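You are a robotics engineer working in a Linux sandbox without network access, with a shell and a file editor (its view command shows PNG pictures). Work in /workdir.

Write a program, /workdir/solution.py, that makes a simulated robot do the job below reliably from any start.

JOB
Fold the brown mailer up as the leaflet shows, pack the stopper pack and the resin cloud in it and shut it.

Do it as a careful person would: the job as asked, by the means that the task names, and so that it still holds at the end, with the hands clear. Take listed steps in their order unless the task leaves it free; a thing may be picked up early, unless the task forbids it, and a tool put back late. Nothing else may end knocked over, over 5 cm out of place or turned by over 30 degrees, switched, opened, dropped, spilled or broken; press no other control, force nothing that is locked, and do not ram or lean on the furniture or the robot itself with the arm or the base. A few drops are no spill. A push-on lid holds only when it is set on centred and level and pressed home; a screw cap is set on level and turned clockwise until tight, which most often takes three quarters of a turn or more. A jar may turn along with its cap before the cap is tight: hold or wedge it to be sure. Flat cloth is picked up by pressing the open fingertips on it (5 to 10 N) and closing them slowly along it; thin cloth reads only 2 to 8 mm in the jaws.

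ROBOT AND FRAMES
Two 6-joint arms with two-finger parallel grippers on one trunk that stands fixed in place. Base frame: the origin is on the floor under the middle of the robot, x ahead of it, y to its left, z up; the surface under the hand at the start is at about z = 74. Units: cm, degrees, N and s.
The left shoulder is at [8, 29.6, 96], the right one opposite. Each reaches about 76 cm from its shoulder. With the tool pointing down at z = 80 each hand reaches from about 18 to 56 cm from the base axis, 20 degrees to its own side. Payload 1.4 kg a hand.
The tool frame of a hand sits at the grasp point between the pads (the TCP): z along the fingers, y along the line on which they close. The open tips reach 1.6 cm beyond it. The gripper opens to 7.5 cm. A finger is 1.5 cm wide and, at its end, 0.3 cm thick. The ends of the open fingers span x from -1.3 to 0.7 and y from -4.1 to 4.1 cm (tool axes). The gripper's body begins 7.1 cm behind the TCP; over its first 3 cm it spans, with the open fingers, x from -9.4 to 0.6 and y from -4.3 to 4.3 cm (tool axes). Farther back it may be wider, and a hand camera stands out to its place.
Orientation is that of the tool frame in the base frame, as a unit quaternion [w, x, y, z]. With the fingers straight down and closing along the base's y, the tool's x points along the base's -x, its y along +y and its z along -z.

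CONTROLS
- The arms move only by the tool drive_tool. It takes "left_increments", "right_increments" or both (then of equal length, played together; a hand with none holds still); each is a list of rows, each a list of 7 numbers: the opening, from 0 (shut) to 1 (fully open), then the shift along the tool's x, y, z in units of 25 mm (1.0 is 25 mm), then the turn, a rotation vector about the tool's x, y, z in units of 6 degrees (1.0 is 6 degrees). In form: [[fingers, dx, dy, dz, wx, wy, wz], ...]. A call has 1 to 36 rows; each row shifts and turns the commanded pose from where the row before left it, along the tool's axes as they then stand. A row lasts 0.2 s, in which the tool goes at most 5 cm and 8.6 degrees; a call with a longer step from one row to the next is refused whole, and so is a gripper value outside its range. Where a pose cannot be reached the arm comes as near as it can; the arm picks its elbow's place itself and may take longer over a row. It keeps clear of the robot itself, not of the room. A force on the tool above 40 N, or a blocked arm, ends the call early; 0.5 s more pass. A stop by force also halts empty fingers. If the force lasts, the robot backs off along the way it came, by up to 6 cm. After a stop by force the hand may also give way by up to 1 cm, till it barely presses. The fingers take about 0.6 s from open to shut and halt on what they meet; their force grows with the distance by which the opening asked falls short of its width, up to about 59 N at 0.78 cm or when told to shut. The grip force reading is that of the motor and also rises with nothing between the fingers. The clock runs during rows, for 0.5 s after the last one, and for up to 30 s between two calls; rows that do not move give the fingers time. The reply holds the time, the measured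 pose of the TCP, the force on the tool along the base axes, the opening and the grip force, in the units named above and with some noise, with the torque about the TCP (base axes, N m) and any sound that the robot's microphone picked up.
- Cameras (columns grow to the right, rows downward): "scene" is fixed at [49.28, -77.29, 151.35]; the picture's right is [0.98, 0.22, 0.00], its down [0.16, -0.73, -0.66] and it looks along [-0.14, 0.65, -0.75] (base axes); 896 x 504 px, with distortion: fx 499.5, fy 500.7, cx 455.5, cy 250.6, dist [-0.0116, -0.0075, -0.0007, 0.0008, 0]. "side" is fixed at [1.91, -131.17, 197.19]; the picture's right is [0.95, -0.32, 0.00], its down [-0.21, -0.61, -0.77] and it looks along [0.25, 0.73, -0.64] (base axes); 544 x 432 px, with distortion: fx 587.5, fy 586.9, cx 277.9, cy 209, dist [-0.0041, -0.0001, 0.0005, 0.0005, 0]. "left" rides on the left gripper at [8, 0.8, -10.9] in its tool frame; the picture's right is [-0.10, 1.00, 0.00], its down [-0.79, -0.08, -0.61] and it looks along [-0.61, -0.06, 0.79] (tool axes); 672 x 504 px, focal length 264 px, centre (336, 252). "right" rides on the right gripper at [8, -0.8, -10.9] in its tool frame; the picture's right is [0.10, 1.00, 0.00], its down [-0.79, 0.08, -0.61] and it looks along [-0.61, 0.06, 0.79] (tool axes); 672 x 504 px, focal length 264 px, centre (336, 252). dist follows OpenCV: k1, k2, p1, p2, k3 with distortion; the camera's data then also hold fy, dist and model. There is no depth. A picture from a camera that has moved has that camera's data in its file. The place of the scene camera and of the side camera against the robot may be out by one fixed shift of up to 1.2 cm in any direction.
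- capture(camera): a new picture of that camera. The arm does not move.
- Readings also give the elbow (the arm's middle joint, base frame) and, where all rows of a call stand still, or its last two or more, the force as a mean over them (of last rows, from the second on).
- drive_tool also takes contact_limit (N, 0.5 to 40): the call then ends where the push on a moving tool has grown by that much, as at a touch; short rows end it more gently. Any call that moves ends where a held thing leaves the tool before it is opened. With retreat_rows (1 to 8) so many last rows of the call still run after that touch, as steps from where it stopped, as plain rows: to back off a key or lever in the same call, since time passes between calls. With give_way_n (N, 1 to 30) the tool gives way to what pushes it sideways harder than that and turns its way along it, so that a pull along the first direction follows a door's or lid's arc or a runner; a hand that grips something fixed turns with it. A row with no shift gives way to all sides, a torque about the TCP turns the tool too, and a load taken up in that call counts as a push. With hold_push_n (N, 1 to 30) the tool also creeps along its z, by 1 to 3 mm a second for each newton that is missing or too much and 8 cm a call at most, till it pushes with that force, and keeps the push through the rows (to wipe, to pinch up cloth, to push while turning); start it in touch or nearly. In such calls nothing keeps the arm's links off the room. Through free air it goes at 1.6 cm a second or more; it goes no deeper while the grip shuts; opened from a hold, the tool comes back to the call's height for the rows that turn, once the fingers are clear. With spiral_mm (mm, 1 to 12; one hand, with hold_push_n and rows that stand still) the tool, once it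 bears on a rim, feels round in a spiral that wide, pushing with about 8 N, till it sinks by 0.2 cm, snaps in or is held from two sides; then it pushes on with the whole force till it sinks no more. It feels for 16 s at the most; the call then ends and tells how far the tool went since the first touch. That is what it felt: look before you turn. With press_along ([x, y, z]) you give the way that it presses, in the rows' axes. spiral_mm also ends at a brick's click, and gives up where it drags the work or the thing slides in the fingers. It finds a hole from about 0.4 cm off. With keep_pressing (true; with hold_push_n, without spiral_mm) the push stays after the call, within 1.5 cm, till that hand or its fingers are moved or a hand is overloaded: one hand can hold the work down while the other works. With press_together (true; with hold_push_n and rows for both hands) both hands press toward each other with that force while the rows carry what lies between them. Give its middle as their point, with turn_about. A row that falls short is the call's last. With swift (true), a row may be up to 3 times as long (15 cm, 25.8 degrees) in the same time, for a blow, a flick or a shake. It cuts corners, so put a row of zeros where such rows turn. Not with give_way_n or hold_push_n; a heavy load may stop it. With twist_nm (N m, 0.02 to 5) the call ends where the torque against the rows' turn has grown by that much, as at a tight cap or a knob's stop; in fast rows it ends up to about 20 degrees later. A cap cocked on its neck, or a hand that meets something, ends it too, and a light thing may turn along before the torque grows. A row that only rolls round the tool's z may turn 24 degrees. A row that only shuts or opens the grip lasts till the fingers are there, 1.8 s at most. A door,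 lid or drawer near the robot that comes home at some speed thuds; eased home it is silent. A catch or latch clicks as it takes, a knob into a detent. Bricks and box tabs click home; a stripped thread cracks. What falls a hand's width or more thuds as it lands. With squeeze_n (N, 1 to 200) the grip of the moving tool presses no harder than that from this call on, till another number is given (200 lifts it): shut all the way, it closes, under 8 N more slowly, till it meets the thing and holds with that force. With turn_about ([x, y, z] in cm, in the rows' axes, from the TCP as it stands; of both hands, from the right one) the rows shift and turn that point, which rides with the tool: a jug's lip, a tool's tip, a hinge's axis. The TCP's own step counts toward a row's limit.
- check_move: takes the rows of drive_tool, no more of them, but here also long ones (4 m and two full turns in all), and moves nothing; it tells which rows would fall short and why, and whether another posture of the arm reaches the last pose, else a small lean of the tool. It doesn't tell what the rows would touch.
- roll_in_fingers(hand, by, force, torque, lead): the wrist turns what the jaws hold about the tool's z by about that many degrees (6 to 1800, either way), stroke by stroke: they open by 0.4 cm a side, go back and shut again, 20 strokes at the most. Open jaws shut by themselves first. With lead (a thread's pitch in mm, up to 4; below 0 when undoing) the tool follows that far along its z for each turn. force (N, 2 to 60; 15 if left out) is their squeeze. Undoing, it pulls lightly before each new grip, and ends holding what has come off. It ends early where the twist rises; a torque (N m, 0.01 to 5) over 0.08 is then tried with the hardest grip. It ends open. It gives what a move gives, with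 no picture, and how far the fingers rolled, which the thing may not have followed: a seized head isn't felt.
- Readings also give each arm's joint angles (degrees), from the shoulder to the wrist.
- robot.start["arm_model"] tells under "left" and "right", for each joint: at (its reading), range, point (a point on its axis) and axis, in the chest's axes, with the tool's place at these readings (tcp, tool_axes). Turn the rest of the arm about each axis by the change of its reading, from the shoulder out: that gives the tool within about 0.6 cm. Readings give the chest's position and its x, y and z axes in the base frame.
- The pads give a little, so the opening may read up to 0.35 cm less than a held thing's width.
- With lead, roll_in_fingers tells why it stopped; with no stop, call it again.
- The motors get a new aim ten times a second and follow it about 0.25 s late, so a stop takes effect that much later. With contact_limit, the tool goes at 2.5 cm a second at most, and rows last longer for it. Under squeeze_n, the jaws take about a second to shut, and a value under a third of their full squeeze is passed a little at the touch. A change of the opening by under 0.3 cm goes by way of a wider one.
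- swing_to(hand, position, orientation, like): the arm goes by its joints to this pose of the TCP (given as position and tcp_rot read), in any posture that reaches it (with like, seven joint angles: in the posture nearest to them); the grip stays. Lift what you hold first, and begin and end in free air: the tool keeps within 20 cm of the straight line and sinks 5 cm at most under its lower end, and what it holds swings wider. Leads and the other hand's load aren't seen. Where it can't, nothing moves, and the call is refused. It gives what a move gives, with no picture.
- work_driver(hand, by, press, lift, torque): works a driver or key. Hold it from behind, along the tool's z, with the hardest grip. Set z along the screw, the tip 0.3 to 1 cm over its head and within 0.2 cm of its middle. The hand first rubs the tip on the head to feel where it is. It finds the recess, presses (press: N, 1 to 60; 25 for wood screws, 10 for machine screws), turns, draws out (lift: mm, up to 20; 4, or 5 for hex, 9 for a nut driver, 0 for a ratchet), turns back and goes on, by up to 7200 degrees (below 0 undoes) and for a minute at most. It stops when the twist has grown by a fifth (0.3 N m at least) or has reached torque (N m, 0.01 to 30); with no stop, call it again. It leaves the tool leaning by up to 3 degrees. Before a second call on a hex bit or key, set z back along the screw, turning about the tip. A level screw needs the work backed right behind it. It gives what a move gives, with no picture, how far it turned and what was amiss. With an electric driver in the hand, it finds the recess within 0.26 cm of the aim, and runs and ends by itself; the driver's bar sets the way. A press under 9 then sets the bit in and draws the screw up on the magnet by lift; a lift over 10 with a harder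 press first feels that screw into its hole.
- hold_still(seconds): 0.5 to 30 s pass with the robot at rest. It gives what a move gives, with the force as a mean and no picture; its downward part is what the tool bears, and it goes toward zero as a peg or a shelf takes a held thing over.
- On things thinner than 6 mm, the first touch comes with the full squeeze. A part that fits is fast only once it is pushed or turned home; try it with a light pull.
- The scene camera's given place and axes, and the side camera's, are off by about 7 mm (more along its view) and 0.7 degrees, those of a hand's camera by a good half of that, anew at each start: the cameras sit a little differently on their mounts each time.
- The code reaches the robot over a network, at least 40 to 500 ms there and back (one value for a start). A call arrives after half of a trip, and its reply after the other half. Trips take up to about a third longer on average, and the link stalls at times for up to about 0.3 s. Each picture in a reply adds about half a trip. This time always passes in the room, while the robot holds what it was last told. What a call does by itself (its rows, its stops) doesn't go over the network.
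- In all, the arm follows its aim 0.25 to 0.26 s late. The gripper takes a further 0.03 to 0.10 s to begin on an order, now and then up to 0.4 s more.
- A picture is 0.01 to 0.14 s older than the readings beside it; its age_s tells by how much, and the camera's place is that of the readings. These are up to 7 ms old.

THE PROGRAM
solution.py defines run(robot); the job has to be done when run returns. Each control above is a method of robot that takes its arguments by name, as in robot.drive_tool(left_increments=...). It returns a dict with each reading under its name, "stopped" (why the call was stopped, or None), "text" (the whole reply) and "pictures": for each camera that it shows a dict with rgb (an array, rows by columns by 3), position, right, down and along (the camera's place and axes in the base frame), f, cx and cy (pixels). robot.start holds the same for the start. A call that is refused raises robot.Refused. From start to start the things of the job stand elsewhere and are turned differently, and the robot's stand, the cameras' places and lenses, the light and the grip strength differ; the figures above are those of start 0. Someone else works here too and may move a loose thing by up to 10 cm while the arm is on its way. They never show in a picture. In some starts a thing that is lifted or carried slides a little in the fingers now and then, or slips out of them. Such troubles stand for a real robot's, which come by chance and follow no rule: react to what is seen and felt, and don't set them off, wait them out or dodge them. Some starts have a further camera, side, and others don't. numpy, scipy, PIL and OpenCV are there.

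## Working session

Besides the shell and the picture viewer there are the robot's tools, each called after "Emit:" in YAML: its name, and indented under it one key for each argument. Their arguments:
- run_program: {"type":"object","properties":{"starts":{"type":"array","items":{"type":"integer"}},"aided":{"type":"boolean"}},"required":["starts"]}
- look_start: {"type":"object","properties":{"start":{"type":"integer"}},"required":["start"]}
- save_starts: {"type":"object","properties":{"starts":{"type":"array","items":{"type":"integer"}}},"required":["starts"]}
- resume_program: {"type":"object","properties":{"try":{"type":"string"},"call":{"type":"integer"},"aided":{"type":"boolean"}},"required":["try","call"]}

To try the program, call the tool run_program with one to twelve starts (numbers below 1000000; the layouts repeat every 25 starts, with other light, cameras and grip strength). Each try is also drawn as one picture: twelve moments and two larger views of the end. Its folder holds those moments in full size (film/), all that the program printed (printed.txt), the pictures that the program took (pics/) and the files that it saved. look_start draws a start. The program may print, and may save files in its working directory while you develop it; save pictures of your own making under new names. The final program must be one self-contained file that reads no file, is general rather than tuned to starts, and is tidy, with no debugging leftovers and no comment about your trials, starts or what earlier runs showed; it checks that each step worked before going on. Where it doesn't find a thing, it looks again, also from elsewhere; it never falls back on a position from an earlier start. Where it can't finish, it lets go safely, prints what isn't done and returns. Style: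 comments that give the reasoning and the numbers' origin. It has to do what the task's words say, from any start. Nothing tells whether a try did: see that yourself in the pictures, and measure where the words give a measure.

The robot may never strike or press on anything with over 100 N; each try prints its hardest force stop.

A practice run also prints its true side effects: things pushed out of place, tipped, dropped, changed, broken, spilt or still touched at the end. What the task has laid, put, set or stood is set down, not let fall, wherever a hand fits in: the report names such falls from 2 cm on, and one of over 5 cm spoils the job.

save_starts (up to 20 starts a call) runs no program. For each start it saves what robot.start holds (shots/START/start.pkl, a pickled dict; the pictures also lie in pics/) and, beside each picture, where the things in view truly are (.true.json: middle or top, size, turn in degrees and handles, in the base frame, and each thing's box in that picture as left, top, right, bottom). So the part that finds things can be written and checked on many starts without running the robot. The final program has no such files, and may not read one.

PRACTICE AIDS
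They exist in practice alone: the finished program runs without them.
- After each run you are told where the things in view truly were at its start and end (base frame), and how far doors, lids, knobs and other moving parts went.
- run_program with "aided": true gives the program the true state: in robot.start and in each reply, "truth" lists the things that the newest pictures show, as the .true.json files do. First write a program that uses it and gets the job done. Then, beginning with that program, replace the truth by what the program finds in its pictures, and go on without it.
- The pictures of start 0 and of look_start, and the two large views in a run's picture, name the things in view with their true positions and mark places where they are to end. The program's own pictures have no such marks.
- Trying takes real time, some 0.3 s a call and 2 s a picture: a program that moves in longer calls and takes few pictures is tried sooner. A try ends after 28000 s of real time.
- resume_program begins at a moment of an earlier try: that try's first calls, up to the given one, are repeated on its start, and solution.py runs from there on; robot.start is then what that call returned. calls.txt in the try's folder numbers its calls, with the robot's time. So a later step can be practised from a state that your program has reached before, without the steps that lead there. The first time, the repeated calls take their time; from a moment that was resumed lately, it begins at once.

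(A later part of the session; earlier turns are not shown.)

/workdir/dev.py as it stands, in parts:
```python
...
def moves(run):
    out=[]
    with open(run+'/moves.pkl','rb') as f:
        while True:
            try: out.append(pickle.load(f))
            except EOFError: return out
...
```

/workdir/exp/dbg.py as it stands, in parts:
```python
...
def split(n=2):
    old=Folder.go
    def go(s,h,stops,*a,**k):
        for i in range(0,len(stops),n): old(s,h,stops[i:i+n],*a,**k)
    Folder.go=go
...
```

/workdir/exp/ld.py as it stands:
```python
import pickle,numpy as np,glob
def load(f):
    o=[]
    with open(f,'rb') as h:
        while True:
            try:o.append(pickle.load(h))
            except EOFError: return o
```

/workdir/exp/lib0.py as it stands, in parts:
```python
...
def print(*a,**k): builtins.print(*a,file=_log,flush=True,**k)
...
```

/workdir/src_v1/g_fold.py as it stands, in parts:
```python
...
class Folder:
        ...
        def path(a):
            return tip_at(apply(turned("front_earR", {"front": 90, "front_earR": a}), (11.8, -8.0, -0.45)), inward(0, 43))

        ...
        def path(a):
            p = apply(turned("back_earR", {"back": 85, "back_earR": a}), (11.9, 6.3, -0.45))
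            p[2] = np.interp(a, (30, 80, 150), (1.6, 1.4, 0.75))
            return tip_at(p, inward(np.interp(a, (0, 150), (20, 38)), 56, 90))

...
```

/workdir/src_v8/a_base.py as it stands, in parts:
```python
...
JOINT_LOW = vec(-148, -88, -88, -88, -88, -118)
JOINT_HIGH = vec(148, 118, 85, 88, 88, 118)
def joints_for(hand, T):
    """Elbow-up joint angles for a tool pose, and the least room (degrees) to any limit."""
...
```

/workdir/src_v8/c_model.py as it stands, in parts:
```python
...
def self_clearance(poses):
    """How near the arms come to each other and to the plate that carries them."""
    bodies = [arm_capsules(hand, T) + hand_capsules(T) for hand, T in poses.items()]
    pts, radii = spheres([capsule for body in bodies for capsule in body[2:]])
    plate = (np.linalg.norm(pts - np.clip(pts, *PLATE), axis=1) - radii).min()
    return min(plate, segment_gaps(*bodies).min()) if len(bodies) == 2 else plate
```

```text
truly, parts that move: brown mailer left wall top turns from 90 (shut) to 0 (open) degrees: -0 at the start, -0 to -0 on the way, 0 at the end; brown mailer left back ear turns from 90 (shut) to 0 (open) degrees: 0 at the start, 0 to 0.7 on the way, 0.7 at the end; brown mailer left outer wall turns from 90 (shut) to 0 (open) degrees: -0 at the start, -0.1 to 0.2 on the way, -0 at the end; brown mailer left inner wall turns from 90 (shut) to 0 (open) degrees: -0 at the start, -0 to -0 on the way, 0 at the end; brown mailer left lid wing turns from 90 (shut) to 0 (open) degrees: 0 at the start, 0 to 0.7 on the way, 0.7 at the end; brown mailer left front ear turns from 90 (shut) to 0 (open) degrees: -0 at the start, -6.7 to 0.4 on the way, -1.2 at the end; brown mailer back wall turns from 90 (shut) to 0 (open) degrees: -0 at the start, -0.2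 to 1 on the way, 0.2 at the end; brown mailer lid turns from 90 (shut) to 0 (open) degrees: -0 at the start, -0 to 0.4 on the way, 0.4 at the end

start 149: the program ran to its end; ended at 1209 s after 460 calls; force stops 0; side effects: none; picture: runs/089_start149/film.png
truly, at the start (base frame, cm): brown mailer middle [33.3, 36.8, 74.2], turned -135.0 degrees; stopper pack middle [47.8, 4.0, 75.0], turned -137.0 degrees; brown mailer inside top [33.6, 36.6, 74.3], turned -135.0 degrees; resin cloud middle [14.7, 56.0, 74.9], turned 50.0 degrees; brown mailer right lid wing middle [37.7, 18.1, 74.2], turned to -0.0 degrees (shut 90.0, open 0.0); brown mailer right back ear middle [31.4, 23.5, 74.2], turned to -0.0 degrees (shut 90.0, open 0.0); brown mailer right inner wall middle [19.9, 23.6, 74.2], turned to -0.0 degrees (shut 90.0, open 0.0); brown mailer left front ear middle [35.2, 50.2, 74.2], turned to -0.0 degrees (shut 90.0, open 0.0); brown mailer right wall top middle [22.3, 26.0, 74.2], turned to -0.0 degrees (shut 90.0, open 0.0); brown mailer front wall middle [27.5, 42.7, 74.2], turned to -0.0 degrees (shut 90.0, open 0.0); brown mailer right outer wall middle [24.8, 28.4, 74.2], turned to 0.0 degrees (shut 90.0, open 0.0); brown mailer lid middle [44.9, 25.1, 74.2], turned to -0.0 degrees (shut 90.0, open 0.0); brown mailer tuck flap middle [50.3, 19.6, 74.1], turned to 0.0 degrees (shut 90.0, open 0.0); brown mailer right front ear middle [19.9, 35.1, 74.2], turned to -0.0 degrees (shut 90.0, open 0.0); brown mailer back wall middle [39.1, 30.9, 74.2], turned to -0.0 degrees (shut 90.0, open 0.0); brown mailer left outer wall middle [41.8, 45.3, 74.2], turned to 0.0 degrees (shut 90.0, open 0.0)
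truly, at the end (base frame, cm): brown mailer middle [50.1, 8.6, 74.1], turned -65.0 degrees; stopper pack middle [49.3, 12.1, 75.3], turned -156.0 degrees; brown mailer inside top [50.4, 8.7, 74.3], turned -65.0 degrees; resin cloud middle [51.6, 6.0, 75.2], turned 28.0 degrees; brown mailer left wall top middle [46.4, 16.3, 80.5], turned to 80.9 degrees (shut 90.0, open 0.0); brown mailer left front ear middle [43.8, 15.0, 77.2], turned to 89.5 degrees (shut 90.0, open 0.0); brown mailer left outer wall middle [46.3, 16.6, 77.3], turned to 89.6 degrees (shut 90.0, open 0.0); brown mailer left inner wall middle [46.6, 15.9, 77.5], turned to 98.4 degrees (shut 90.0, open 0.0); brown mailer left lid wing middle [46.9, 15.6, 77.9], turned to 90.6 degrees (shut 90.0, open 0.0); brown mailer left back ear middle [49.0, 17.5, 77.1], turned to 89.5 degrees (shut 90.0, open 0.0); brown mailer front wall middle [45.4, 6.4, 77.3], turned to 89.1 degrees (shut 90.0, open 0.0); brown mailer tuck flap middle [45.6, 6.5, 77.2], turned to 88.3 degrees (shut 90.0, open 0.0); brown mailer lid middle [50.1, 8.6, 80.2], turned to 91.3 degrees (shut 90.0, open 0.0); brown mailer back wall middle [54.7, 10.7, 77.3], turned to 91.2 degrees (shut 90.0, open 0.0); brown mailer right front ear middle [51.0, -0.4, 77.2], turned to 89.5 degrees (shut 90.0, open 0.0); brown mailer right wall top middle [53.7, 0.9, 80.5], turned to 80.3 degrees (shut 90.0, open 0.0)
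truly, parts that move: brown mailer right lid wing turns from 90 (shut) to 0 (open) degrees: -0 at the start, -0 to 172 on the way, 92.2 at the end; brown mailer right back ear turns from 90 (shut) to 0 (open) degrees: -0 at the start, -16 to 157 on the way, 89.4 at the end; brown mailer right inner wall turns from 90 (shut) to 0 (open) degrees: -0 at the start, -0 to 110.6 on the way, 99 at the end; brown mailer left front ear turns from 90 (shut) to 0 (open) degrees: -0 at the start, -7.2 to 165.7 on the way, 89.5 at the end; brown mailer right wall top turns from 90 (shut) to 0 (open) degrees: -0 at the start, -0 to 98.9 on the way, 80.3 at the end; brown mailer front wall turns from 90 (shut) to 0 (open) degrees: -0 at the start, -0 to 140 on the way, 89.1 at the end; brown mailer right outer wall turns from 90 (shut) to 0 (open) degrees: 0 at the start, -0.7 to 90.4 on the way, 89.6 at the end; brown mailer lid turns from 90 (shut) to 0 (open) degrees: -0 at the start, -0.8 to 91.5 on the way, 91.3 at the end

start 153: the program ran to its end; ended at 1360 s after 498 calls; force stops 0; side effects: none; picture: runs/089_start153/film.png
truly, at the start (base frame, cm): brown mailer middle [41.8, 30.9, 74.1], turned -25.0 degrees; stopper pack middle [54.5, 6.9, 75.0], turned 42.0 degrees; brown mailer inside top [41.9, 31.3, 74.3], turned -25.0 degrees; resin cloud middle [15.2, 49.8, 74.9], turned -90.0 degrees; brown mailer left inner wall middle [24.7, 39.1, 74.1], turned to -0.0 degrees (shut 90.0, open 0.0); brown mailer left wall top middle [27.8, 37.6, 74.1], turned to -0.0 degrees (shut 90.0, open 0.0); brown mailer left back ear middle [35.5, 42.9, 74.1], turned to 0.0 degrees (shut 90.0, open 0.0); brown mailer left outer wall middle [30.9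, 36.1, 74.1], turned to -0.0 degrees (shut 90.0, open 0.0); brown mailer left lid wing middle [39.8, 50.1, 74.1], turned to 0.0 degrees (shut 90.0, open 0.0); brown mailer left front ear middle [28.5, 28.2, 74.1], turned to -0.0 degrees (shut 90.0, open 0.0); brown mailer back wall middle [45.3, 38.4, 74.1], turned to -0.0 degrees (shut 90.0, open 0.0); brown mailer lid middle [48.8, 45.8, 74.1], turned to -0.0 degrees (shut 90.0, open 0.0); brown mailer tuck flap middle [52.2, 52.8, 74.1], turned to -0.0 degrees (shut 90.0, open 0.0)
truly, at the end (base frame, cm): brown mailer middle [51.7, 8.3, 74.1], turned -65.0 degrees; stopper pack middle [50.6, 11.8, 75.3], turned 26.0 degrees; brown mailer inside top [52.1, 8.5, 74.3], turned -65.0 degrees; resin cloud middle [53.6, 5.9, 75.2], turned -155.0 degrees; brown mailer left wall top middle [48.1, 16.1, 80.5], turned to 79.8 degrees (shut 90.0, open 0.0); brown mailer left front ear middle [45.5, 14.8, 77.2], turned to 89.5 degrees (shut 90.0, open 0.0); brown mailer left outer wall middle [48.0, 16.4, 77.3], turned to 89.6 degrees (shut 90.0, open 0.0); brown mailer left inner wall middle [48.3, 15.7, 77.5], turned to 99.4 degrees (shut 90.0, open 0.0); brown mailer left lid wing middle [48.6, 15.4, 77.9], turned to 90.7 degrees (shut 90.0, open 0.0); brown mailer left back ear middle [50.7, 17.3, 77.1], turned to 89.5 degrees (shut 90.0, open 0.0); brown mailer front wall middle [47.0, 6.2, 77.3], turned to 89.1 degrees (shut 90.0, open 0.0); brown mailer tuck flap middle [47.3, 6.3, 77.2], turned to 88.1 degrees (shut 90.0, open 0.0); brown mailer lid middle [51.8, 8.4, 80.2], turned to 91.5 degrees (shut 90.0, open 0.0); brown mailer back wall middle [56.4, 10.5, 77.3], turned to 91.1 degrees (shut 90.0, open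 0.0); brown mailer right front ear middle [52.7, -0.6, 77.2], turned to 89.5 degrees (shut 90.0, open 0.0); brown mailer right wall top middle [55.3, 0.6, 80.5], turned to 79.9 degrees (shut 90.0, open 0.0)
truly, parts that move: brown mailer left inner wall turns from 90 (shut) to 0 (open) degrees: -0 at the start, -0.1 to 108 on the way, 99.4 at the end; brown mailer left wall top turns from 90 (shut) to 0 (open) degrees: -0 at the start, -0.4 to 94.6 on the way, 79.8 at the end; brown mailer left back ear turns from 90 (shut) to 0 (open) degrees: 0 at the start, -16 to 155.7 on the way, 89.5 at the end; brown mailer left outer wall turns from 90 (shut) to 0 (open) degrees: -0 at the start, -0 to 90.4 on the way, 89.6 at the end; brown mailer left lid wing turns from 90 (shut) to 0 (open) degrees: 0 at the start, 0 to 172 on the way, 90.7 at the end; brown mailer left front ear turns from 90 (shut) to 0 (open) degrees: -0 at the start, -10.6 to 164 on the way, 89.5 at the end; brown mailer back wall turns from 90 (shut) to 0 (open) degrees: -0 at the start, -0.1 to 140.3 on the way, 91.1 at the end; brown mailer lid turns from 90 (shut) to 0 (open) degrees: -0 at the start, -1.4 to 91.5 on the way, 91.5 at the end

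start 169: the program ran to its end; ended at 1190 s after 476 calls; force stops 0; side effects: none; picture: runs/089_start169/film.png
truly, at the start (base frame, cm): brown mailer middle [42.9, 29.2, 74.2], turned -4.0 degrees; stopper pack middle [65.5, 14.4, 75.0], turned 109.0 degrees; brown mailer inside top [42.9, 29.6, 74.3], turned -4.0 degrees; resin cloud middle [19.7, 52.7, 74.9], turned -164.0 degrees; brown mailer left wall top middle [27.5, 30.4, 74.2], turned to -0.0 degrees (shut 90.0, open 0.0); brown mailer left back ear middle [32.8, 38.2, 74.2], turned to -0.0 degrees (shut 90.0, open 0.0); brown mailer left outer wall middle [30.9, 30.1, 74.2], turned to -0.0 degrees (shut 90.0, open 0.0); brown mailer left inner wall middle [24.1, 30.7, 74.2], turned to -0.0 degrees (shut 90.0, open 0.0); brown mailer left lid wing middle [34.2, 46.4, 74.2], turned to -0.0 degrees (shut 90.0, open 0.0); brown mailer left front ear middle [31.6, 21.9, 74.2], turned to -0.0 degrees (shut 90.0, open 0.0); brown mailer back wall middle [43.5, 37.5, 74.2], turned to -0.1 degrees (shut 90.0, open 0.0); brown mailer lid middle [44.1, 45.6, 74.2], turned to 0.0 degrees (shut 90.0, open 0.0); brown mailer front wall middle [42.3, 21.0, 74.2], turned to -0.0 degrees (shut 90.0, open 0.0); brown mailer tuck flap middle [44.7, 53.4, 74.2], turned to 0.0 degrees (shut 90.0, open 0.0); brown mailer right back ear middle [54.2, 36.6, 74.2], turned to -0.0 degrees (shut 90.0, open 0.0); brown mailer right outer wall middle [54.9, 28.3, 74.2], turned to -0.0 degrees (shut 90.0, open 0.0)
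truly, at the end (base frame, cm): brown mailer middle [53.5, 15.2, 74.1], turned -57.0 degrees; stopper pack middle [52.3, 18.0, 75.3], turned -149.0 degrees; brown mailer inside top [53.8, 15.4, 74.3], turned -57.0 degrees; resin cloud middle [55.8, 12.5, 75.2], turned -147.0 degrees; brown mailer left wall top middle [48.9, 22.4, 80.5], turned to 79.9 degrees (shut 90.0, open 0.0); brown mailer left front ear middle [46.4, 20.8, 77.2], turned to 89.5 degrees (shut 90.0, open 0.0); brown mailer left outer wall middle [48.7, 22.7, 77.3], turned to 89.6 degrees (shut 90.0, open 0.0); brown mailer left inner wall middle [49.1, 22.1, 77.5], turned to 99.4 degrees (shut 90.0, open 0.0); brown mailer left lid wing middle [49.5, 21.8, 77.9], turned to 90.0 degrees (shut 90.0, open 0.0); brown mailer left back ear middle [51.3, 23.9, 77.1], turned to 89.5 degrees (shut 90.0, open 0.0); brown mailer front wall middle [49.1, 12.4, 77.3], turned to 89.1 degrees (shut 90.0, open 0.0); brown mailer tuck flap middle [49.4, 12.6, 77.2], turned to 88.2 degrees (shut 90.0, open 0.0); brown mailer lid middle [53.5, 15.2, 80.2], turned to 91.4 degrees (shut 90.0, open 0.0); brown mailer back wall middle [57.8, 18.0, 77.3], turned to 91.2 degrees (shut 90.0, open 0.0); brown mailer right wall top middle [58.1, 8.0, 80.5], turned to 80.5 degrees (shut 90.0, open 0.0); brown mailer right front ear middle [55.6, 6.5, 77.2], turned to 89.5 degrees (shut 90.0, open 0.0)
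truly, parts that move: brown mailer left wall top turns from 90 (shut) to 0 (open) degrees: -0 at the start, -0.2 to 93.2 on the way, 79.9 at the end; brown mailer left back ear turns from 90 (shut) to 0 (open) degrees: -0 at the start, -18.3 to 159.9 on the way, 89.5 at the end; brown mailer left outer wall turns from 90 (shut) to 0 (open) degrees: -0 at the start, -0.3 to 90.4 on the way, 89.6 at the end; brown mailer left inner wall turns from 90 (shut) to 0 (open) degrees: -0 at the start, -0.1 to 111 on the way, 99.4 at the end; brown mailer left lid wing turns from 90 (shut) to 0 (open) degrees: -0 at the start, -23 to 172 on the way, 90 at the end; brown mailer left front ear turns from 90 (shut) to 0 (open) degrees: -0 at the start, -8.9 to 166 on the way, 89.5 at the end; brown mailer back wall turns from 90 (shut) to 0 (open) degrees: -0.1 at the start, -0.6 to 141.5 on the way, 91.2 at the end; brown mailer lid turns from 90 (shut) to 0 (open) degrees: 0 at the start, -1.4 to 91.5 on the way, 91.4 at the end

start 170: the program ran to its end; ended at 1070 s after 385 calls; force stops 0; side effects: none; picture: runs/089_start170/film.png
truly, at the start (base frame, cm): brown mailer middle [32.9, 18.0, 74.1], turned -38.0 degrees; stopper pack middle [53.7, -5.9, 75.0], turned 179.0 degrees; brown mailer inside top [33.1, 18.3, 74.3], turned -38.0 degrees; resin cloud middle [19.7, 46.2, 74.9], turned -151.0 degrees; brown mailer left lid wing middle [35.2, 37.1, 74.1], turned to 0.0 degrees (shut 90.0, open 0.0); brown mailer left back ear middle [29.5, 31.1, 74.1], turned to 0.0 degrees (shut 90.0, open 0.0); brown mailer lid middle [43.1, 30.9, 74.1], turned to -0.0 degrees (shut 90.0, open 0.0); brown mailer back wall middle [38.1, 24.6,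 74.1], turned to -0.0 degrees (shut 90.0, open 0.0); brown mailer left outer wall middle [23.5, 25.5, 74.1], turned to -0.0 degrees (shut 90.0, open 0.0); brown mailer left wall top middle [20.7, 27.6, 74.1], turned to -0.0 degrees (shut 90.0, open 0.0); brown mailer tuck flap middle [47.9, 37.0, 74.1], turned to -0.0 degrees (shut 90.0, open 0.0); brown mailer left inner wall middle [18.1, 29.7, 74.1], turned to -0.0 degrees (shut 90.0, open 0.0); brown mailer right lid wing middle [50.9, 24.7, 74.1], turned to 0.0 degrees (shut 90.0, open 0.0); brown mailer left front ear middle [19.4, 18.3, 74.1], turned to -0.0 degrees (shut 90.0, open 0.0); brown mailer right back ear middle [46.4, 17.8, 74.1], turned to 0.0 degrees (shut 90.0, open 0.0); brown mailer front wall middle [27.8, 11.5, 74.1], turned to -0.0 degrees (shut 90.0, open 0.0)
truly, at the end (base frame, cm): brown mailer middle [50.0, 3.5, 74.1], turned -70.0 degrees; stopper pack middle [51.4, 0.7, 75.3], turned -160.0 degrees; brown mailer inside top [50.3, 3.6, 74.3], turned -70.0 degrees; resin cloud middle [49.3, 6.8, 75.2], turned -159.0 degrees; brown mailer left wall top middle [47.1, 11.5, 80.5], turned to 79.3 degrees (shut 90.0, open 0.0); brown mailer left front ear middle [44.3, 10.5, 77.2], turned to 89.5 degrees (shut 90.0, open 0.0); brown mailer left outer wall middle [46.9, 11.8, 77.3], turned to 89.7 degrees (shut 90.0, open 0.0); brown mailer left inner wall middle [47.2, 11.1, 77.5], turned to 99.9 degrees (shut 90.0, open 0.0); brown mailer left lid wing middle [47.5, 10.8, 77.9], turned to 90.2 degrees (shut 90.0, open 0.0); brown mailer left back ear middle [49.7, 12.4, 77.1], turned to 89.5 degrees (shut 90.0, open 0.0); brown mailer front wall middle [45.0, 1.7, 77.3], turned to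 88.6 degrees (shut 90.0, open 0.0); brown mailer tuck flap middle [45.4, 1.8, 77.2], turned to 88.2 degrees (shut 90.0, open 0.0); brown mailer lid middle [50.0, 3.5, 80.2], turned to 91.3 degrees (shut 90.0, open 0.0); brown mailer right front ear middle [50.1, -5.5, 77.2], turned to 89.6 degrees (shut 90.0, open 0.0); brown mailer right wall top middle [52.9, -4.5, 80.5], turned to 80.3 degrees (shut 90.0, open 0.0); brown mailer back wall middle [54.7, 5.2, 77.3], turned to 91.2 degrees (shut 90.0, open 0.0)
truly, parts that move: brown mailer left lid wing turns from 90 (shut) to 0 (open) degrees: 0 at the start, -21.4 to 164.2 on the way, 90.2 at the end; brown mailer left back ear turns from 90 (shut) to 0 (open) degrees: 0 at the start, -17.4 to 166.1 on the way, 89.5 at the end; brown mailer lid turns from 90 (shut) to 0 (open) degrees: -0 at the start, -0.9 to 91.5 on the way, 91.3 at the end; brown mailer back wall turns from 90 (shut) to 0 (open) degrees: -0 at the start, -0.1 to 139.5 on the way, 91.2 at the end; brown mailer left outer wall turns from 90 (shut) to 0 (open) degrees: -0 at the start, -0 to 90.4 on the way, 89.7 at the end; brown mailer left wall top turns from 90 (shut) to 0 (open) degrees: -0 at the start, -0 to 93.6 on the way, 79.3 at the end; brown mailer tuck flap turns from 90 (shut) to 0 (open) degrees: -0 at the start, -0 to 119.9 on the way, 88.2 at the end; brown mailer left inner wall turns from 90 (shut) to 0 (open) degrees: -0 at the start, -0 to 109.5 on the way, 99.9 at the end

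start 174: the program ran to its end; ended at 1166 s after 425 calls; force stops 0; side effects: none; picture: runs/089_start174/film.png
truly, at the start (base frame, cm): brown mailer middle [33.3, 36.8, 74.2], turned -135.0 degrees; stopper pack middle [47.8, 4.0, 75.0], turned -137.0 degrees; brown mailer inside top [33.6, 36.6, 74.3], turned -135.0 degrees; resin cloud middle [14.7, 56.0, 74.9], turned 50.0 degrees; brown mailer front wall middle [27.5, 42.7, 74.2], turned to -0.0 degrees (shut 90.0, open 0.0); brown mailer right front ear middle [19.9, 35.1, 74.2], turned to -0.0 degrees (shut 90.0, open 0.0); brown mailer left front ear middle [35.2, 50.2, 74.2], turned to -0.0 degrees (shut 90.0, open 0.0); brown mailer right outer wall middle [24.8, 28.4, 74.2], turned to 0.0 degrees (shut 90.0, open 0.0); brown mailer right wall top middle [22.3, 26.0, 74.2], turned to -0.0 degrees (shut 90.0, open 0.0); brown mailer right inner wall middle [19.9, 23.6, 74.2], turned to -0.0 degrees (shut 90.0, open 0.0); brown mailer left outer wall middle [41.8, 45.3, 74.2], turned to 0.0 degrees (shut 90.0, open 0.0); brown mailer left wall top middle [44.3, 47.7, 74.2], turned to -0.0 degrees (shut 90.0, open 0.0); brown mailer left inner wall middle [46.7, 50.1, 74.2], turned to -0.0 degrees (shut 90.0, open 0.0); brown mailer back wall middle [39.1, 30.9, 74.2], turned to -0.0 degrees (shut 90.0, open 0.0); brown mailer right back ear middle [31.4, 23.5, 74.2], turned to -0.0 degrees (shut 90.0, open 0.0)
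truly, at the end (base frame, cm): brown mailer middle [49.9, 8.5, 74.1], turned -65.0 degrees; stopper pack middle [48.6, 11.8, 75.3], turned -153.0 degrees; brown mailer inside top [50.2, 8.7, 74.3], turned -65.0 degrees; resin cloud middle [51.6, 5.8, 75.2], turned 26.0 degrees; brown mailer left wall top middle [46.2, 16.2, 80.5], turned to 79.1 degrees (shut 90.0, open 0.0); brown mailer left front ear middle [43.6, 14.9, 77.2], turned to 89.5 degrees (shut 90.0, open 0.0); brown mailer left outer wall middle [46.1, 16.5, 77.3], turned to 89.7 degrees (shut 90.0, open 0.0); brown mailer left inner wall middle [46.4, 15.9, 77.5], turned to 100.1 degrees (shut 90.0, open 0.0); brown mailer left lid wing middle [46.7, 15.5, 77.9], turned to 90.8 degrees (shut 90.0, open 0.0); brown mailer left back ear middle [48.8, 17.4, 77.1], turned to 89.5 degrees (shut 90.0, open 0.0); brown mailer front wall middle [45.2, 6.3, 77.3], turned to 89.1 degrees (shut 90.0, open 0.0); brown mailer tuck flap middle [45.5, 6.4, 77.2], turned to 88.2 degrees (shut 90.0, open 0.0); brown mailer lid middle [49.9, 8.5, 80.2], turned to 91.4 degrees (shut 90.0, open 0.0); brown mailer back wall middle [54.5, 10.7, 77.3], turned to 91.2 degrees (shut 90.0, open 0.0); brown mailer right front ear middle [50.9, -0.4, 77.2], turned to 89.5 degrees (shut 90.0, open 0.0); brown mailer right wall top middle [53.5, 0.8, 80.5], turned to 81.1 degrees (shut 90.0, open 0.0)
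truly, parts that move: brown mailer front wall turns from 90 (shut) to 0 (open) degrees: -0 at the start, -0 to 142.4 on the way, 89.1 at the end; brown mailer right front ear turns from 90 (shut) to 0 (open) degrees: -0 at the start, -12.2 to 154 on the way, 89.5 at the end; brown mailer left front ear turns from 90 (shut) to 0 (open) degrees: -0 at the start, -12.2 to 164.4 on the way, 89.5 at the end; brown mailer right outer wall turns from 90 (shut) to 0 (open) degrees: 0 at the start, -0.3 to 90.4 on the way, 89.6 at the end; brown mailer right wall top turns from 90 (shut) to 0 (open) degrees: -0 at the start, -0.1 to 99.4 on the way, 81.1 at the end; brown mailer right inner wall turns from 90 (shut) to 0 (open) degrees: -0 at the start, -0 to 109.5 on the way, 98.2 at the end; brown mailer left outer wall turns from 90 (shut) to 0 (open) degrees: 0 at the start, -0.1 to 90.8 on the way, 89.7 at the end; brown mailer left wall top turns from 90 (shut) to 0 (open) degrees: -0 at the start, -0.3 to 90.3 on the way, 79.1 at the end

start 178: the program ran to its end; ended at 1193 s after 450 calls; force stops 2, the hardest at 55 N; side effects: none; picture: runs/089_start178/film.png
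truly, at the start (base frame, cm): brown mailer middle [41.8, 30.9, 74.1], turned -25.0 degrees; stopper pack middle [54.5, 6.9, 75.0], turned 42.0 degrees; brown mailer inside top [41.9, 31.3, 74.3], turned -25.0 degrees; resin cloud middle [15.2, 49.8, 74.9], turned -90.0 degrees; brown mailer left inner wall middle [24.7, 39.1, 74.1], turned to -0.0 degrees (shut 90.0, open 0.0); brown mailer left lid wing middle [39.8, 50.1, 74.1], turned to 0.0 degrees (shut 90.0, open 0.0); brown mailer left back ear middle [35.5, 42.9, 74.1], turned to 0.0 degrees (shut 90.0, open 0.0); brown mailer left wall top middle [27.8, 37.6, 74.1], turned to -0.0 degrees (shut 90.0, open 0.0); brown mailer left outer wall middle [30.9, 36.1, 74.1], turned to -0.0 degrees (shut 90.0, open 0.0); brown mailer lid middle [48.8, 45.8, 74.1], turned to -0.0 degrees (shut 90.0, open 0.0); brown mailer tuck flap middle [52.2, 52.8, 74.1], turned to -0.0 degrees (shut 90.0, open 0.0); brown mailer left front ear middle [28.5, 28.2, 74.1], turned to -0.0 degrees (shut 90.0, open 0.0); brown mailer back wall middle [45.3, 38.4, 74.1], turned to -0.0 degrees (shut 90.0, open 0.0)
truly, at the end (base frame, cm): brown mailer middle [50.4, 8.0, 74.1], turned -63.0 degrees; stopper pack middle [49.8, 11.0, 75.3], turned 25.0 degrees; brown mailer inside top [50.7, 8.2, 74.3], turned -63.0 degrees; resin cloud middle [52.0, 5.6, 75.2], turned -149.0 degrees; brown mailer left wall top middle [46.6, 15.6, 80.5], turned to 80.1 degrees (shut 90.0, open 0.0); brown mailer left front ear middle [44.0, 14.3, 77.2], turned to 89.5 degrees (shut 90.0, open 0.0); brown mailer left outer wall middle [46.4, 15.9, 77.3], turned to 89.6 degrees (shut 90.0, open 0.0); brown mailer left inner wall middle [46.7,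 15.3, 77.5], turned to 99.2 degrees (shut 90.0, open 0.0); brown mailer left lid wing middle [47.0, 14.9, 78.0], turned to 89.9 degrees (shut 90.0, open 0.0); brown mailer left back ear middle [49.1, 16.9, 77.1], turned to 89.5 degrees (shut 90.0, open 0.0); brown mailer front wall middle [45.7, 5.7, 77.3], turned to 89.1 degrees (shut 90.0, open 0.0); brown mailer tuck flap middle [46.0, 5.8, 77.4], turned to 89.2 degrees (shut 90.0, open 0.0); brown mailer lid middle [50.4, 8.0, 80.3], turned to 90.5 degrees (shut 90.0, open 0.0); brown mailer back wall middle [54.9, 10.3, 77.3], turned to 91.2 degrees (shut 90.0, open 0.0); brown mailer right front ear middle [51.6, -0.9, 77.2], turned to 89.5 degrees (shut 90.0, open 0.0); brown mailer right wall top middle [54.2, 0.4, 80.5], turned to 80.8 degrees (shut 90.0, open 0.0)
truly, parts that move: brown mailer left inner wall turns from 90 (shut) to 0 (open) degrees: -0 at the start, -0 to 108.4 on the way, 99.2 at the end; brown mailer left lid wing turns from 90 (shut) to 0 (open) degrees: 0 at the start, -18.8 to 172 on the way, 89.9 at the end; brown mailer left back ear turns from 90 (shut) to 0 (open) degrees: 0 at the start, -17.2 to 160.8 on the way, 89.5 at the end; brown mailer left wall top turns from 90 (shut) to 0 (open) degrees: -0 at the start, -0.6 to 93.1 on the way, 80.1 at the end; brown mailer left outer wall turns from 90 (shut) to 0 (open) degrees: -0 at the start, -0 to 90.4 on the way, 89.6 at the end; brown mailer lid turns from 90 (shut) to 0 (open) degrees: -0 at the start, -2.4 to 91.5 on the way, 90.5 at the end; brown mailer tuck flap turns from 90 (shut) to 0 (open) degrees: -0 at the start, -0 to 124.6 on the way, 89.2 at the end; brown mailer left front ear turns from 90 (shut) to 0 (open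) degrees: -0 at the start, -7.7 to 159.9 on the way, 89.5 at the end
```

```bash
cd /workdir; ./lg 89/145 front | cut -c1-150 | head -24;  ./lg 89/144 earsR | cut -c1-150 | head -44; for s in 128 178; do grep -i -B2 -A1 "force" runs/089_start$s/log.txt | cut -c1-170 | head -16; done
```

```text
#### 089_start145
@front 115 t=284
spot [38 15 -36] -> [38 12 -70] 14 -22
spot [38 15 -36] -> [38 14 -95] 17 -178
== fold back 0
117 38.3 14.4 -35 err -1.0 -0.1 1 m 168/173
!! close 118 -1.6
118 >> left hand out of reach, approached as far as the arm can: row 11 (row 11: the arm would meet the robot's body; short by 0.8 cm and 0.0 degrees)
119 >> left hand out of reach, approached as far as the arm can: row 1 (row 1: the arm would meet the robot's body; short by 1.8 cm and 0.0 degrees)
failed: a move ended early: out of reach
!! close 120 -1.5
route left 59 29
!! close 121 -0.3
regain left [-0 0.1 -0 -0.4 -0.1 -0.2]
124 38.3 14.4 -35 err -1.0 -0.1 1 back:-1~1(0?) m 248/259
== fold back 1
127 38.3 14.1 -34 err -0.8 -0.4 2 m 166/174
!! close 128 -1.6
128 >> left hand out of reach, approached as far as the arm can: row 11 (row 11: the arm would meet the robot's body; short by 0.8 cm and 0.0 degrees)
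129 >> left hand out of reach, approached as far as the arm can: row 1 (row 1: the arm would meet the robot's body; short by 1.6 cm and 0.0 degrees)
failed: a move ended early: out of reach
!! close 130 -1.5
route left 55 29
!! close 131 -0.3
#### 089_start144
@earsR 214 t=576
spot [46 20 -85] -> [46 20 -85] 18 18
219 46.2 19.6 -85 err -1.0 -0.2 1 m 263/269
spot [46 20 -85] -> [46 20 -75] 18 9
225 45.4 20.3 -76 err -1.0 -0.5 1 tilt 1 m 208/228
slip [0.7 -0.4 0.2 0.5 0.6 0.7]
== fold backEL 0
231 45.7 19.8 -76 err -1.1 -0.6 1 backEL:84~2(86) m 210/225
== fold frontEL 0
237 46.3 20.4 -76 err -1.3 -0.4 1 frontEL:98~3(96) m 240/243
@earsL 237 t=640
spot [46 20 -76] -> [46 20 -95] 18 -64
243 47.5 20.0 -94 err -0.8 -0.2 2 m 185/190
spot [47 20 -94] -> [50 16 -90] 13 -1
249 48.7 17.6 -88 err -1.3 -0.5 2 tilt 1 lid:1~1(14) m 200/216
slip [1.6 -0.7 1.7 4.3 -1.7 0.5]
254 fit right 41 197 [0.1 2.3 0 -0.1 0.2 1.6]
TRUE relocate [49.2, 16.4, 74.1] -90.0 0 back=80 backEL?86 backER=79 front=84 frontEL?96 frontER=86 lid=9 wingL=-6
257 fit right 33 189 [-0 -0 0 -0 0.1 -0.2]
257 49.0 17.4 -89 err -1.0 -0.2 1 lid:2~1(9) m 33/189
spot [49 17 -89] -> [50 16 -90] 13 11
262 47.4 17.9 -87 err -1.4 -0.6 2 tilt 2 lid:2~1(14) m 203/225
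slip [1.9 -0.5 0.2 0.5 -0.5 -0.5]
== fold outerL 0
270 >> stopped in row 5 (left hand): the held thing left the tool; the commanded pose is now the measured one
failed: the tab did not click home
regain left [-0 0.3 -0.1 0.4 -0.1 0.3]
281 46.2 18.4 -89 err -1.1 -0.7 1 tilt 1 lid:2~1(11) outerL:49~1(51) topL:38~4(40) innerL:68~4(65) m 156/178
== fold outerL 1
failed: the tab did not click home
298 44.9 19.2 -90 err -1.3 -0.6 2 tilt 1 lid:3~1(11) outerL:50~1(51) topL:39~4(40) innerL:69~4(68) m 159/176
== fold outerL 2
failed: the tab did not click home
315 43.7 19.9 -90 err -1.2 -0.7 2 tilt 1 lid:3~1(11) outerL:50~1(51) topL:39~4(40) innerL:69~4(68) m 160/174
== fold outerL 3
failed: the tab did not click home
332 42.6 20.7 -90 err -1.1 -0.7 3 tilt 1 lid:3~1(11) outerL:50~1(51) topL:39~4(40) innerL:69~4(68) m 161/178
FAILED sideL the crease 'outerL' does not stay folded
TRUE [43.2, 19.5, 74.3] -93.0 1 back=81 backEL?84 backER=79 front?84 frontEL?89 frontER=86 innerL=68 lid=11 outerL=51 topL=40 wingL=-6
regain right [0.4 0.2 -0.1 0.2 -0.4 0.5]
340 42.8 20.3 -91 err -0.8 -0.4 1 lid:4~1(11) m 215/236
spot [43 20 -91] -> [48 16 -85] 13 -2
346 46.6 16.5 -86 err -1.3 -0.4 2 lid:4~1(12) m 157/174
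79 item resin cloud [24.2 52.1] 0.03 err [-0.87  0.16] 0
81 item resin cloud [24.1 52.1] 0.02 err [-1.02  0.23] 0
82   >> stopped in row 4 (left hand): the force on the tool passed its limit at 55 N (the readings are from after the stop); the commanded pose is now the measured one
   failed: a move ended early: stopped in row 4 (left hand): the force on the tool passed its limit at 55 N (the readings are from after the stop); the commanded pose is 
grip resin cloud 16 left 0 23
--
86 item resin cloud [24.1 52.1] 0.03 err [-0.97  0.25] 1
88 item resin cloud [24.1 52.1] 0.03 err [-1.02  0.25] 0
89   >> stopped in row 4 (left hand): the force on the tool passed its limit at 61 N (the readings are from after the stop); the commanded pose is now the measured one
   failed: a move ended early: stopped in row 4 (left hand): the force on the tool passed its limit at 61 N (the readings are from after the stop); the commanded pose is 
grip resin cloud 16 left 0 23
--
93 item resin cloud [24.3 52.1] 0.04 err [-0.84  0.18] 1
95 item resin cloud [24.2 52.2] 0.02 err [-0.95  0.3 ] 0
96   >> stopped in row 4 (left hand): the force on the tool passed its limit at 46 N (the readings are from after the stop); the commanded pose is now the measured one
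   failed: a move ended early: stopped in row 4 (left hand): the force on the tool passed its limit at 46 N (the readings are from after the stop); the commanded pose is 
88 item resin cloud [25.  51.4] 0.03 err [-0.75  0.26] -1
90 item resin cloud [24.8 51.4] 0.03 err [-0.86  0.31] 0
91   >> stopped in row 4 (left hand): the force on the tool passed its limit at 55 N (the readings are from after the stop); the commanded pose is now the measured one
   failed: a move ended early: stopped in row 4 (left hand): the force on the tool passed its limit at 55 N (the readings are from after the stop); the commanded pose is 
grip resin cloud 16 left 0 23
--
95 item resin cloud [24.9 51.4] 0.04 err [-0.84  0.29] -1
97 item resin cloud [24.9 51.4] 0.03 err [-0.85  0.3 ] 0
98   >> stopped in row 4 (left hand): the force on the tool passed its limit at 46 N (the readings are from after the stop); the commanded pose is now the measured one
   failed: a move ended early: stopped in row 4 (left hand): the force on the tool passed its limit at 46 N (the readings are from after the stop); the commanded pose is 
FAILED clear the resin cloud could not be moved
```

```bash
cd /workdir && ./lw 89/144 earsL | cut -c1-170 | head -22; ./lg 89/145 clear front | cut -c1-130 | head -30; ./lg 89/128 survey clear | grep -v "^spot\|failed:" | cut -c1-110 | sed -n '12,60p'; python3 - <<'E'
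import sys; sys.path.insert(0,'exp')
from ld import load
exec(open('dev.py').read().split('def load')[0])
for n,c,r in load('runs/089_start128/moves.pkl'):
    if n in (78,80,82,83): print(n,c['left'][:3,3].round(1),r['left_position'],r['left_force'],r['left_finger_gap'],round(self_clearance({'left':c['left']}),1),c['left'][:3,:3].round(2).T.tolist())
E
```

```text
#### 089_start144
@earsL 237 t=640
spot [46 20 -76] -> [46 20 -95] 18 -64
241 r [8.7 -5.8 8.9] [0 0.2 -0.3] F [-5 4 -1] g 4.6
242 r [16.6 8.3 14.8] [0 0 -0.1] F [2 -10 -1] g 4.0
243 47.5 20.0 -94 err -0.8 -0.2 2 m 185/190
244 r [6.8 7.2 10.8] [-0.1 0.3 0.7] F [2 -1 3] g 3.5
246 r [6.8 5 10.6] [-2.6 3.2 6.6] F [5 -2 22] g 0.3
spot [47 20 -94] -> [50 16 -90] 13 -1
248 l [17 -3 13] [0.1 -0.1 0.3] F [0 0 1] g 7.5
249 48.7 17.6 -88 err -1.3 -0.5 2 tilt 1 lid:1~1(14) m 200/216
slip [1.6 -0.7 1.7 4.3 -1.7 0.5]
251 r [15.5 6 15.6] [0.1 0.2 -0.4] F [0 -8 0] g 4.5
253 r [16.6 6.5 15.1] [0.3 -0.1 -0.9] F [-1 4 -3] g 4.0
254 fit right 41 197 [0.1 2.3 0 -0.1 0.2 1.6] x=49.2 y=16.4 z=74.1 yaw=-90 tilt=0 back=80 backER=79 front=84 frontER=86 lid=9 wingL=-6
257 fit right 33 189 [-0 -0 0 -0 0.1 -0.2]
257 49.0 17.4 -89 err -1.0 -0.2 1 lid:2~1(9) m 33/189
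258 r [6.8 6 11 ] [0.1 -0.4 -1 ] F [-2 5 -4] g 3.5
260 r [6.8 5 10.6] [-1.1 2.3 3.4] F [5 -5 14] g 0.2
spot [49 17 -89] -> [50 16 -90] 13 11
261 l [17 -3 13] [0.1 -0.1 0.2] F [-3 -5 0] g 7.5
#### 089_start145
@clear 69 t=140
spot [32 19 -38] -> [42 12 -35] 5 -13
spot [32 19 -38] -> [34 2 -45] -15 -66
== fold front 0
== fold front 0
spot [32 19 -38] -> [42 12 -35] 5 -13
slide [-5 15 0.2] [5 -8 0.2]
72 31.9 18.7 -38 err -1.2 -0.1 0 m 287/292
80 41.6 12.3 -36 err -1.2 0.3 0 m 207/216
spot [42 12 -36] -> [42 12 -35] 5 3
83 41.5 11.8 -35 err -1.0 -0.1 1 m 165/166
85 41.4 11.6 -35 err -1.0 -0.3 1 m 123/125
94 41.4 11.6 -36 err -1.0 -0.3 1 front:27~1(27) m 270/275
spot [41 12 -36] -> [42 12 -35] 5 2
pin [2, 2, 2]
!! close 98 1.4
99 41.4 11.5 -36 err -0.9 -0.3 1 m 261/293
!! close 100 -0.6
101 >> stopped in row 7 (left hand): the held thing left the tool; the commanded pose is now the measured one
regain right [0.1 0.1 -0.1 -0 0.3 0.1]
spot [41 11 -36] -> [38 14 -35] 18 7
most left 140
regain left [0 0 0 0.5 -0.3 0.3]
115 38.2 14.6 -36 err -1.2 -0.1 0 front:83~1(83) m 333/338
@front 115 t=284
grip to [18 56] 14.1
58 item resin cloud [21.8 54.2] 0.04 err [-1.07 0.22] 0
60 item resin cloud [22 54.3] 0.05 err [-0.88 0.32] 0
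62 item resin cloud [21.7 53.7] 0.09 err [-1.15 -0.28] 0
grip resin cloud 18 left 0 -12
grip to [18 60] 17.9
68 item resin cloud [22.4 53.6] 0.01 err [-1.04 0.01] 1
70 item resin cloud [22.5 53.6] 0.01 err [-0.85 0.03] 1
72 item resin cloud [22.3 53.2] 0.04 err [-1.05 -0.38] 0
grip resin cloud 18 left 0 -12
grip to [18 60] 17.9
77 item resin cloud [24.1 52 ] 0.01 err [-0.95 0.08] 1
grip resin cloud 16 left 0 23
grip to [18 56] 14.1
79 item resin cloud [24.2 52.1] 0.03 err [-0.87 0.16] 0
81 item resin cloud [24.1 52.1] 0.02 err [-1.02 0.23] 0
82 >> stopped in row 4 (left hand): the force on the tool passed its limit at 55 N (the readings are from afte
grip resin cloud 16 left 0 23
grip to [18 56] 14.1
regain left [-0.3 -0.4 0.1 -0 0.4 0.2]
86 item resin cloud [24.1 52.1] 0.03 err [-0.97 0.25] 1
88 item resin cloud [24.1 52.1] 0.03 err [-1.02 0.25] 0
89 >> stopped in row 4 (left hand): the force on the tool passed its limit at 61 N (the readings are from afte
grip resin cloud 16 left 0 23
grip to [18 56] 14.1
regain left [-0.3 -0.2 -0 -0.3 0.6 0.2]
93 item resin cloud [24.3 52.1] 0.04 err [-0.84 0.18] 1
95 item resin cloud [24.2 52.2] 0.02 err [-0.95 0.3 ] 0
96 >> stopped in row 4 (left hand): the force on the tool passed its limit at 46 N (the readings are from afte
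FAILED clear the resin cloud could not be moved
TRUE [41.7, 30.9, 74.1] -25.0 0
regain left [0 0.1 0.1 -0 0 0.6]
@clear 101 t=208
78 [25.  49.1 85.6] [24.86, 48.95, 85.58] [2.5, 2.9, -0.7] 7.5 5.4 [[0.0, -0.92, -0.39], [-1.0, 0.01, -0.02], [0.02, 0.39, -0.92]]
80 [25.  51.2 78.9] [25.04, 51.2, 78.84] [0.1, -0.3, 2.1] 7.5 6.0 [[-0.01, -0.92, -0.4], [-1.0, 0.02, -0.02], [0.03, 0.39, -0.92]]
82 [25.  52.4 76.1] [25.16, 51.66, 77.71] [0.4, 2.1, 6.2] 7.48 6.0 [[-0.01, -0.92, -0.4], [-1.0, 0.02, -0.02], [0.03, 0.4, -0.92]]
83 [25.1 49.7 88.5] [24.86, 49.41, 88.48] [0.4, 0.2, -2.9] 7.5 7.2 [[-0.03, -0.93, -0.37], [-1.0, 0.04, -0.03], [0.04, 0.37, -0.93]]
```

```bash
cd /workdir && python3 - <<'E'
import sys; sys.path.insert(0,'exp')
from ld import load
exec(open('dev.py').read().split('def load')[0])
print(JOINT_LOW,JOINT_HIGH)
for n,c,r in load('runs/089_start144/moves.pkl'):
    if n in (242,244,245,246,247,248,258,259,260,261): print(n,r['clock'],c['right'][:3,3].round(1),r['right_position'],r['right_force'],r['right_joint angles'],joints_for('right',c['right'])[0].round(),round(joints_for('right',c['right'])[1]))
for n,c,r in load('runs/089_start128/moves.pkl'):
    if n in (59,61,63,64,65,66,80,82): print(n,r['clock'],c['left'][:3,3].round(1),r['left_position'],r['left_force'],r['left_finger_gap'],r['left_joint angles'])
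E
./mont v/a.jpg 3 560 runs/089_start128/p062_left.jpg runs/089_start128/p081_left.jpg runs/089_start128/p098_scene.jpg
```

```text
[-148.  -88.  -88.  -88.  -88. -118.] [148. 118.  85.  88.  88. 118.]
242 653.2 [53.2 -0.1 89.5] [53.16, -0.08, 89.38] [-10.3, -1.6, -0.6] [19.9, 54.9, 0.0, 56.1, 41.5, 34.6, -40.8] [ 20.  55. -34.  42.  55. -40.] 21
244 656.8 [55.1  9.6 85.4] [55.42, 9.65, 86.03] [-1.2, -1.8, 2.9] [28.3, 79.9, 0.0, 16.8, 44.6, 39.5, -29.2] [ 29.  77. -65.  41.  50. -29.] 1
245 658.0 [55.1  9.6 85.4] [55.82, 9.82, 86.31] [4.2, -0.7, 7.2] [28.2, 78.8, 0.0, 19.1, 41.7, 39.3, -28.9] [ 29.  77. -65.  41.  50. -29.] 1
246 659.8 [52.6  9.8 85. ] [56.16, 11.98, 91.08] [-2.4, -5.3, 21.6] [31.0, 56.9, 0.0, 59.2, 5.4, 44.1, -35.9] [ 32.  58. -28.  17.  43. -34.] 26
247 664.4 [55.6  6.2 85.2] [56.15, 7.34, 86.88] [-2.1, 0.9, 5.5] [26.1, 66.1, 0.0, 43.4, 30.8, 36.9, -43.8] [ 26.  65. -44.  33.  50. -44.] 12
248 668.6 [55.6  6.2 85.2] [56.18, 7.28, 86.82] [1.1, 0.6, 4.9] [26.0, 66.1, 0.0, 43.6, 30.5, 36.6, -43.9] [ 26.  65. -44.  33.  50. -44.] 12
258 683.3 [55.9  7.8 85.6] [55.62, 7.73, 84.61] [4.7, 2.4, -3.7] [26.8, 80.1, 0.0, 18.0, 48.7, 37.9, -41.3] [ 27.  76. -65.  44.  52. -40.] 1
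259 684.4 [55.9  7.8 85.6] [55.94, 7.84, 85.06] [3.8, 2.4, -0.3] [26.7, 79.2, 0.0, 19.1, 47.1, 37.9, -40.9] [ 27.  76. -65.  44.  52. -40.] 1
260 686.1 [54.8  7.8 85.2] [57.12, 8.89, 88.31] [-4.7, -5.3, 13.9] [27.4, 66.9, 0.0, 39.9, 29.2, 38.8, -44.8] [ 28.  67. -46.  34.  49. -44.] 10
261 692.2 [54.8  7.8 85.2] [55.19, 7.9, 85.35] [-9.7, -4.4, -0.4] [27.6, 67.9, 0.0, 41.0, 34.9, 39.9, -44.8] [ 28.  67. -46.  34.  49. -44.] 10
59 129.6 [22.5 55.  79.1] [22.33, 54.86, 79.26] [-0.3, -0.8, 2.5] 7.5 [-60.1, 27.0, 0.0, 116.7, 35.2, 89.3, 21.3]
61 131.3 [22.5 55.  76. ] [22.17, 54.5, 77.1] [-5.2, 2.4, 28.8] 7.43 [-60.6, 30.4, 0.0, 117.8, 31.7, 88.3, 20.6]
63 143.0 [22.5 55.  76. ] [23.5, 54.3, 77.18] [-0.5, 0.9, 24.3] 4.66 [-60.3, 30.8, 0.0, 117.4, 31.0, 84.6, 21.2]
64 145.2 [22.5 55.  79.6] [22.42, 55.02, 79.57] [-0.4, -1.0, -0.8] 2.12 [-60.1, 26.9, 0.0, 115.8, 36.2, 89.2, 21.0]
65 147.0 [22.5 55.  79.6] [22.41, 55.05, 79.57] [-0.5, 0.1, -0.2] 5.63 [-60.2, 26.9, 0.0, 115.9, 36.1, 89.2, 20.8]
66 149.0 [22.5 54.9 88.7] [22.45, 54.94, 88.52] [0.9, 1.0, -3.0] 5.63 [-60.0, 17.3, 0.0, 106.5, 55.3, 89.2, 21.1]
80 177.3 [25.  51.2 78.9] [25.04, 51.2, 78.84] [0.1, -0.3, 2.1] 7.5 [-45.1, 11.8, 0.0, 140.6, 9.5, 104.9, 41.6]
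82 179.6 [25.  52.4 76.1] [25.16, 51.66, 77.71] [0.4, 2.1, 6.2] 7.48 [-46.5, 15.1, 0.0, 139.9, 7.0, 103.0, 39.4]
```

View /workdir/v/a.jpg

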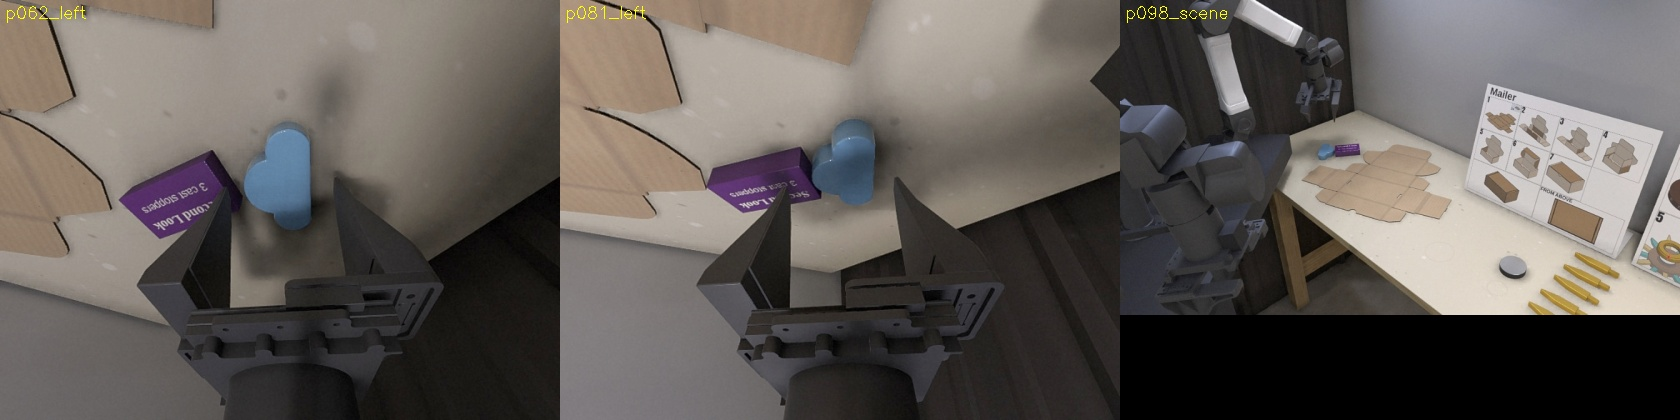

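```bash
cd /workdir && for s in 145 170 70; do ./lg 89/$s survey clear | grep "grip\|item stopper" | cut -c1-70 | tr '\n' ';'; echo; done; for s in 119 144 169 124 149 153; do ./lg 89/$s survey clear | grep "grip" | cut -c5-70 | tr '\n' ';'; echo; done; ./mont v/a.jpg 3 500 runs/089_start145/map.png runs/089_start170/map.png runs/089_start70/map.png
```

```text
grip stopper pack 58 right 180 35;grip to [60 -6] 1.8;35 item stopper pack [52.9 -5 ] 0.03 err [-0.8 0.93] 0;37 item stopper pack [52.9 -5.1] 0.04 err [-0.83 0.82] 0;39 item stopper pack [52.9 -5.1] 0.05 err [-0.79 0.82] 1;47 item stopper pack [60.2 -6 ] 0.01 err [-0.5 1.26] 1;grip resin cloud 2 left 0 -29;grip resin cloud 15 left 0 -22;grip to [24 58] 20.7;
grip stopper pack 57 right 0 35;grip to [64 -20] 4.8;37 item stopper pack [53 -5.1] 0.04 err [-0.67 0.84] 1;39 item stopper pack [53 -5.2] 0.05 err [-0.74 0.71] 0;41 item stopper pack none [53.7, -5.9, 75.0];49 item stopper pack [64.3 -20.1] 0.02 err [-0.18 0.92] 1;grip resin cloud 2 left 0 -29;grip resin cloud 16 left 0 -22;grip to [24 58] 20.8;
grip stopper pack 58 right 0 35;grip to [62 -18] 3.3;35 item stopper pack [52.9 -4.9] 0.03 err [-0.84 1.03] 1;37 item stopper pack [52.9 -5.1] 0.04 err [-0.83 0.81] 0;39 item stopper pack [52.7 -5.1] 0.07 err [-0.97 0.81] 1;grip stopper pack 58 right 0 35;grip to [62 -18] 3.3;46 item stopper pack [52.8 -4.8] 0.02 err [-0.68 1 ] 1;48 item stopper pack [52.6 -4.9] 0.06 err [-0.87 0.87] 1;50 item stopper pack [52.5 -5 ] 0.08 err [-0.97 0.83] 1;58 item stopper pack [62.2 -18 ] 0.01 err [-0.28 1.24] 1;grip resin cloud 2 left 0 -29;grip resin cloud 16 left 0 -22;grip to [26 56] 18.0;
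 stopper pack 5 left 180 48; stopper pack 18 left 180 35; to [30 60] 8.7;
 stopper pack 6 left 180 48; stopper pack 19 left 180 35; to [30 60] 8.9;
 stopper pack 8 left 180 48; to [54 60] 7.9;
 stopper pack 26 left 0 35; to [30 60] 8.9; resin cloud 17 left 0 -12; to [20 52] 9.8;
 stopper pack 25 left 0 35; to [40 60] 8.9; resin cloud 18 left 0 -12; to [20 60] 15.5;
 stopper pack 19 left 0 35; to [30 54] 9.0; resin cloud -2 left 0 -22; resin cloud 15 left 0 0; to [18 56] 14.3; resin cloud 19 left 0 -12; to [20 52] 9.9; resin cloud 17 left 0 -12; to [20 52] 9.9; resin cloud 17 left 0 -12; to [20 52] 9.9; resin cloud 16 left 0 -12; to [20 52] 9.9;
```

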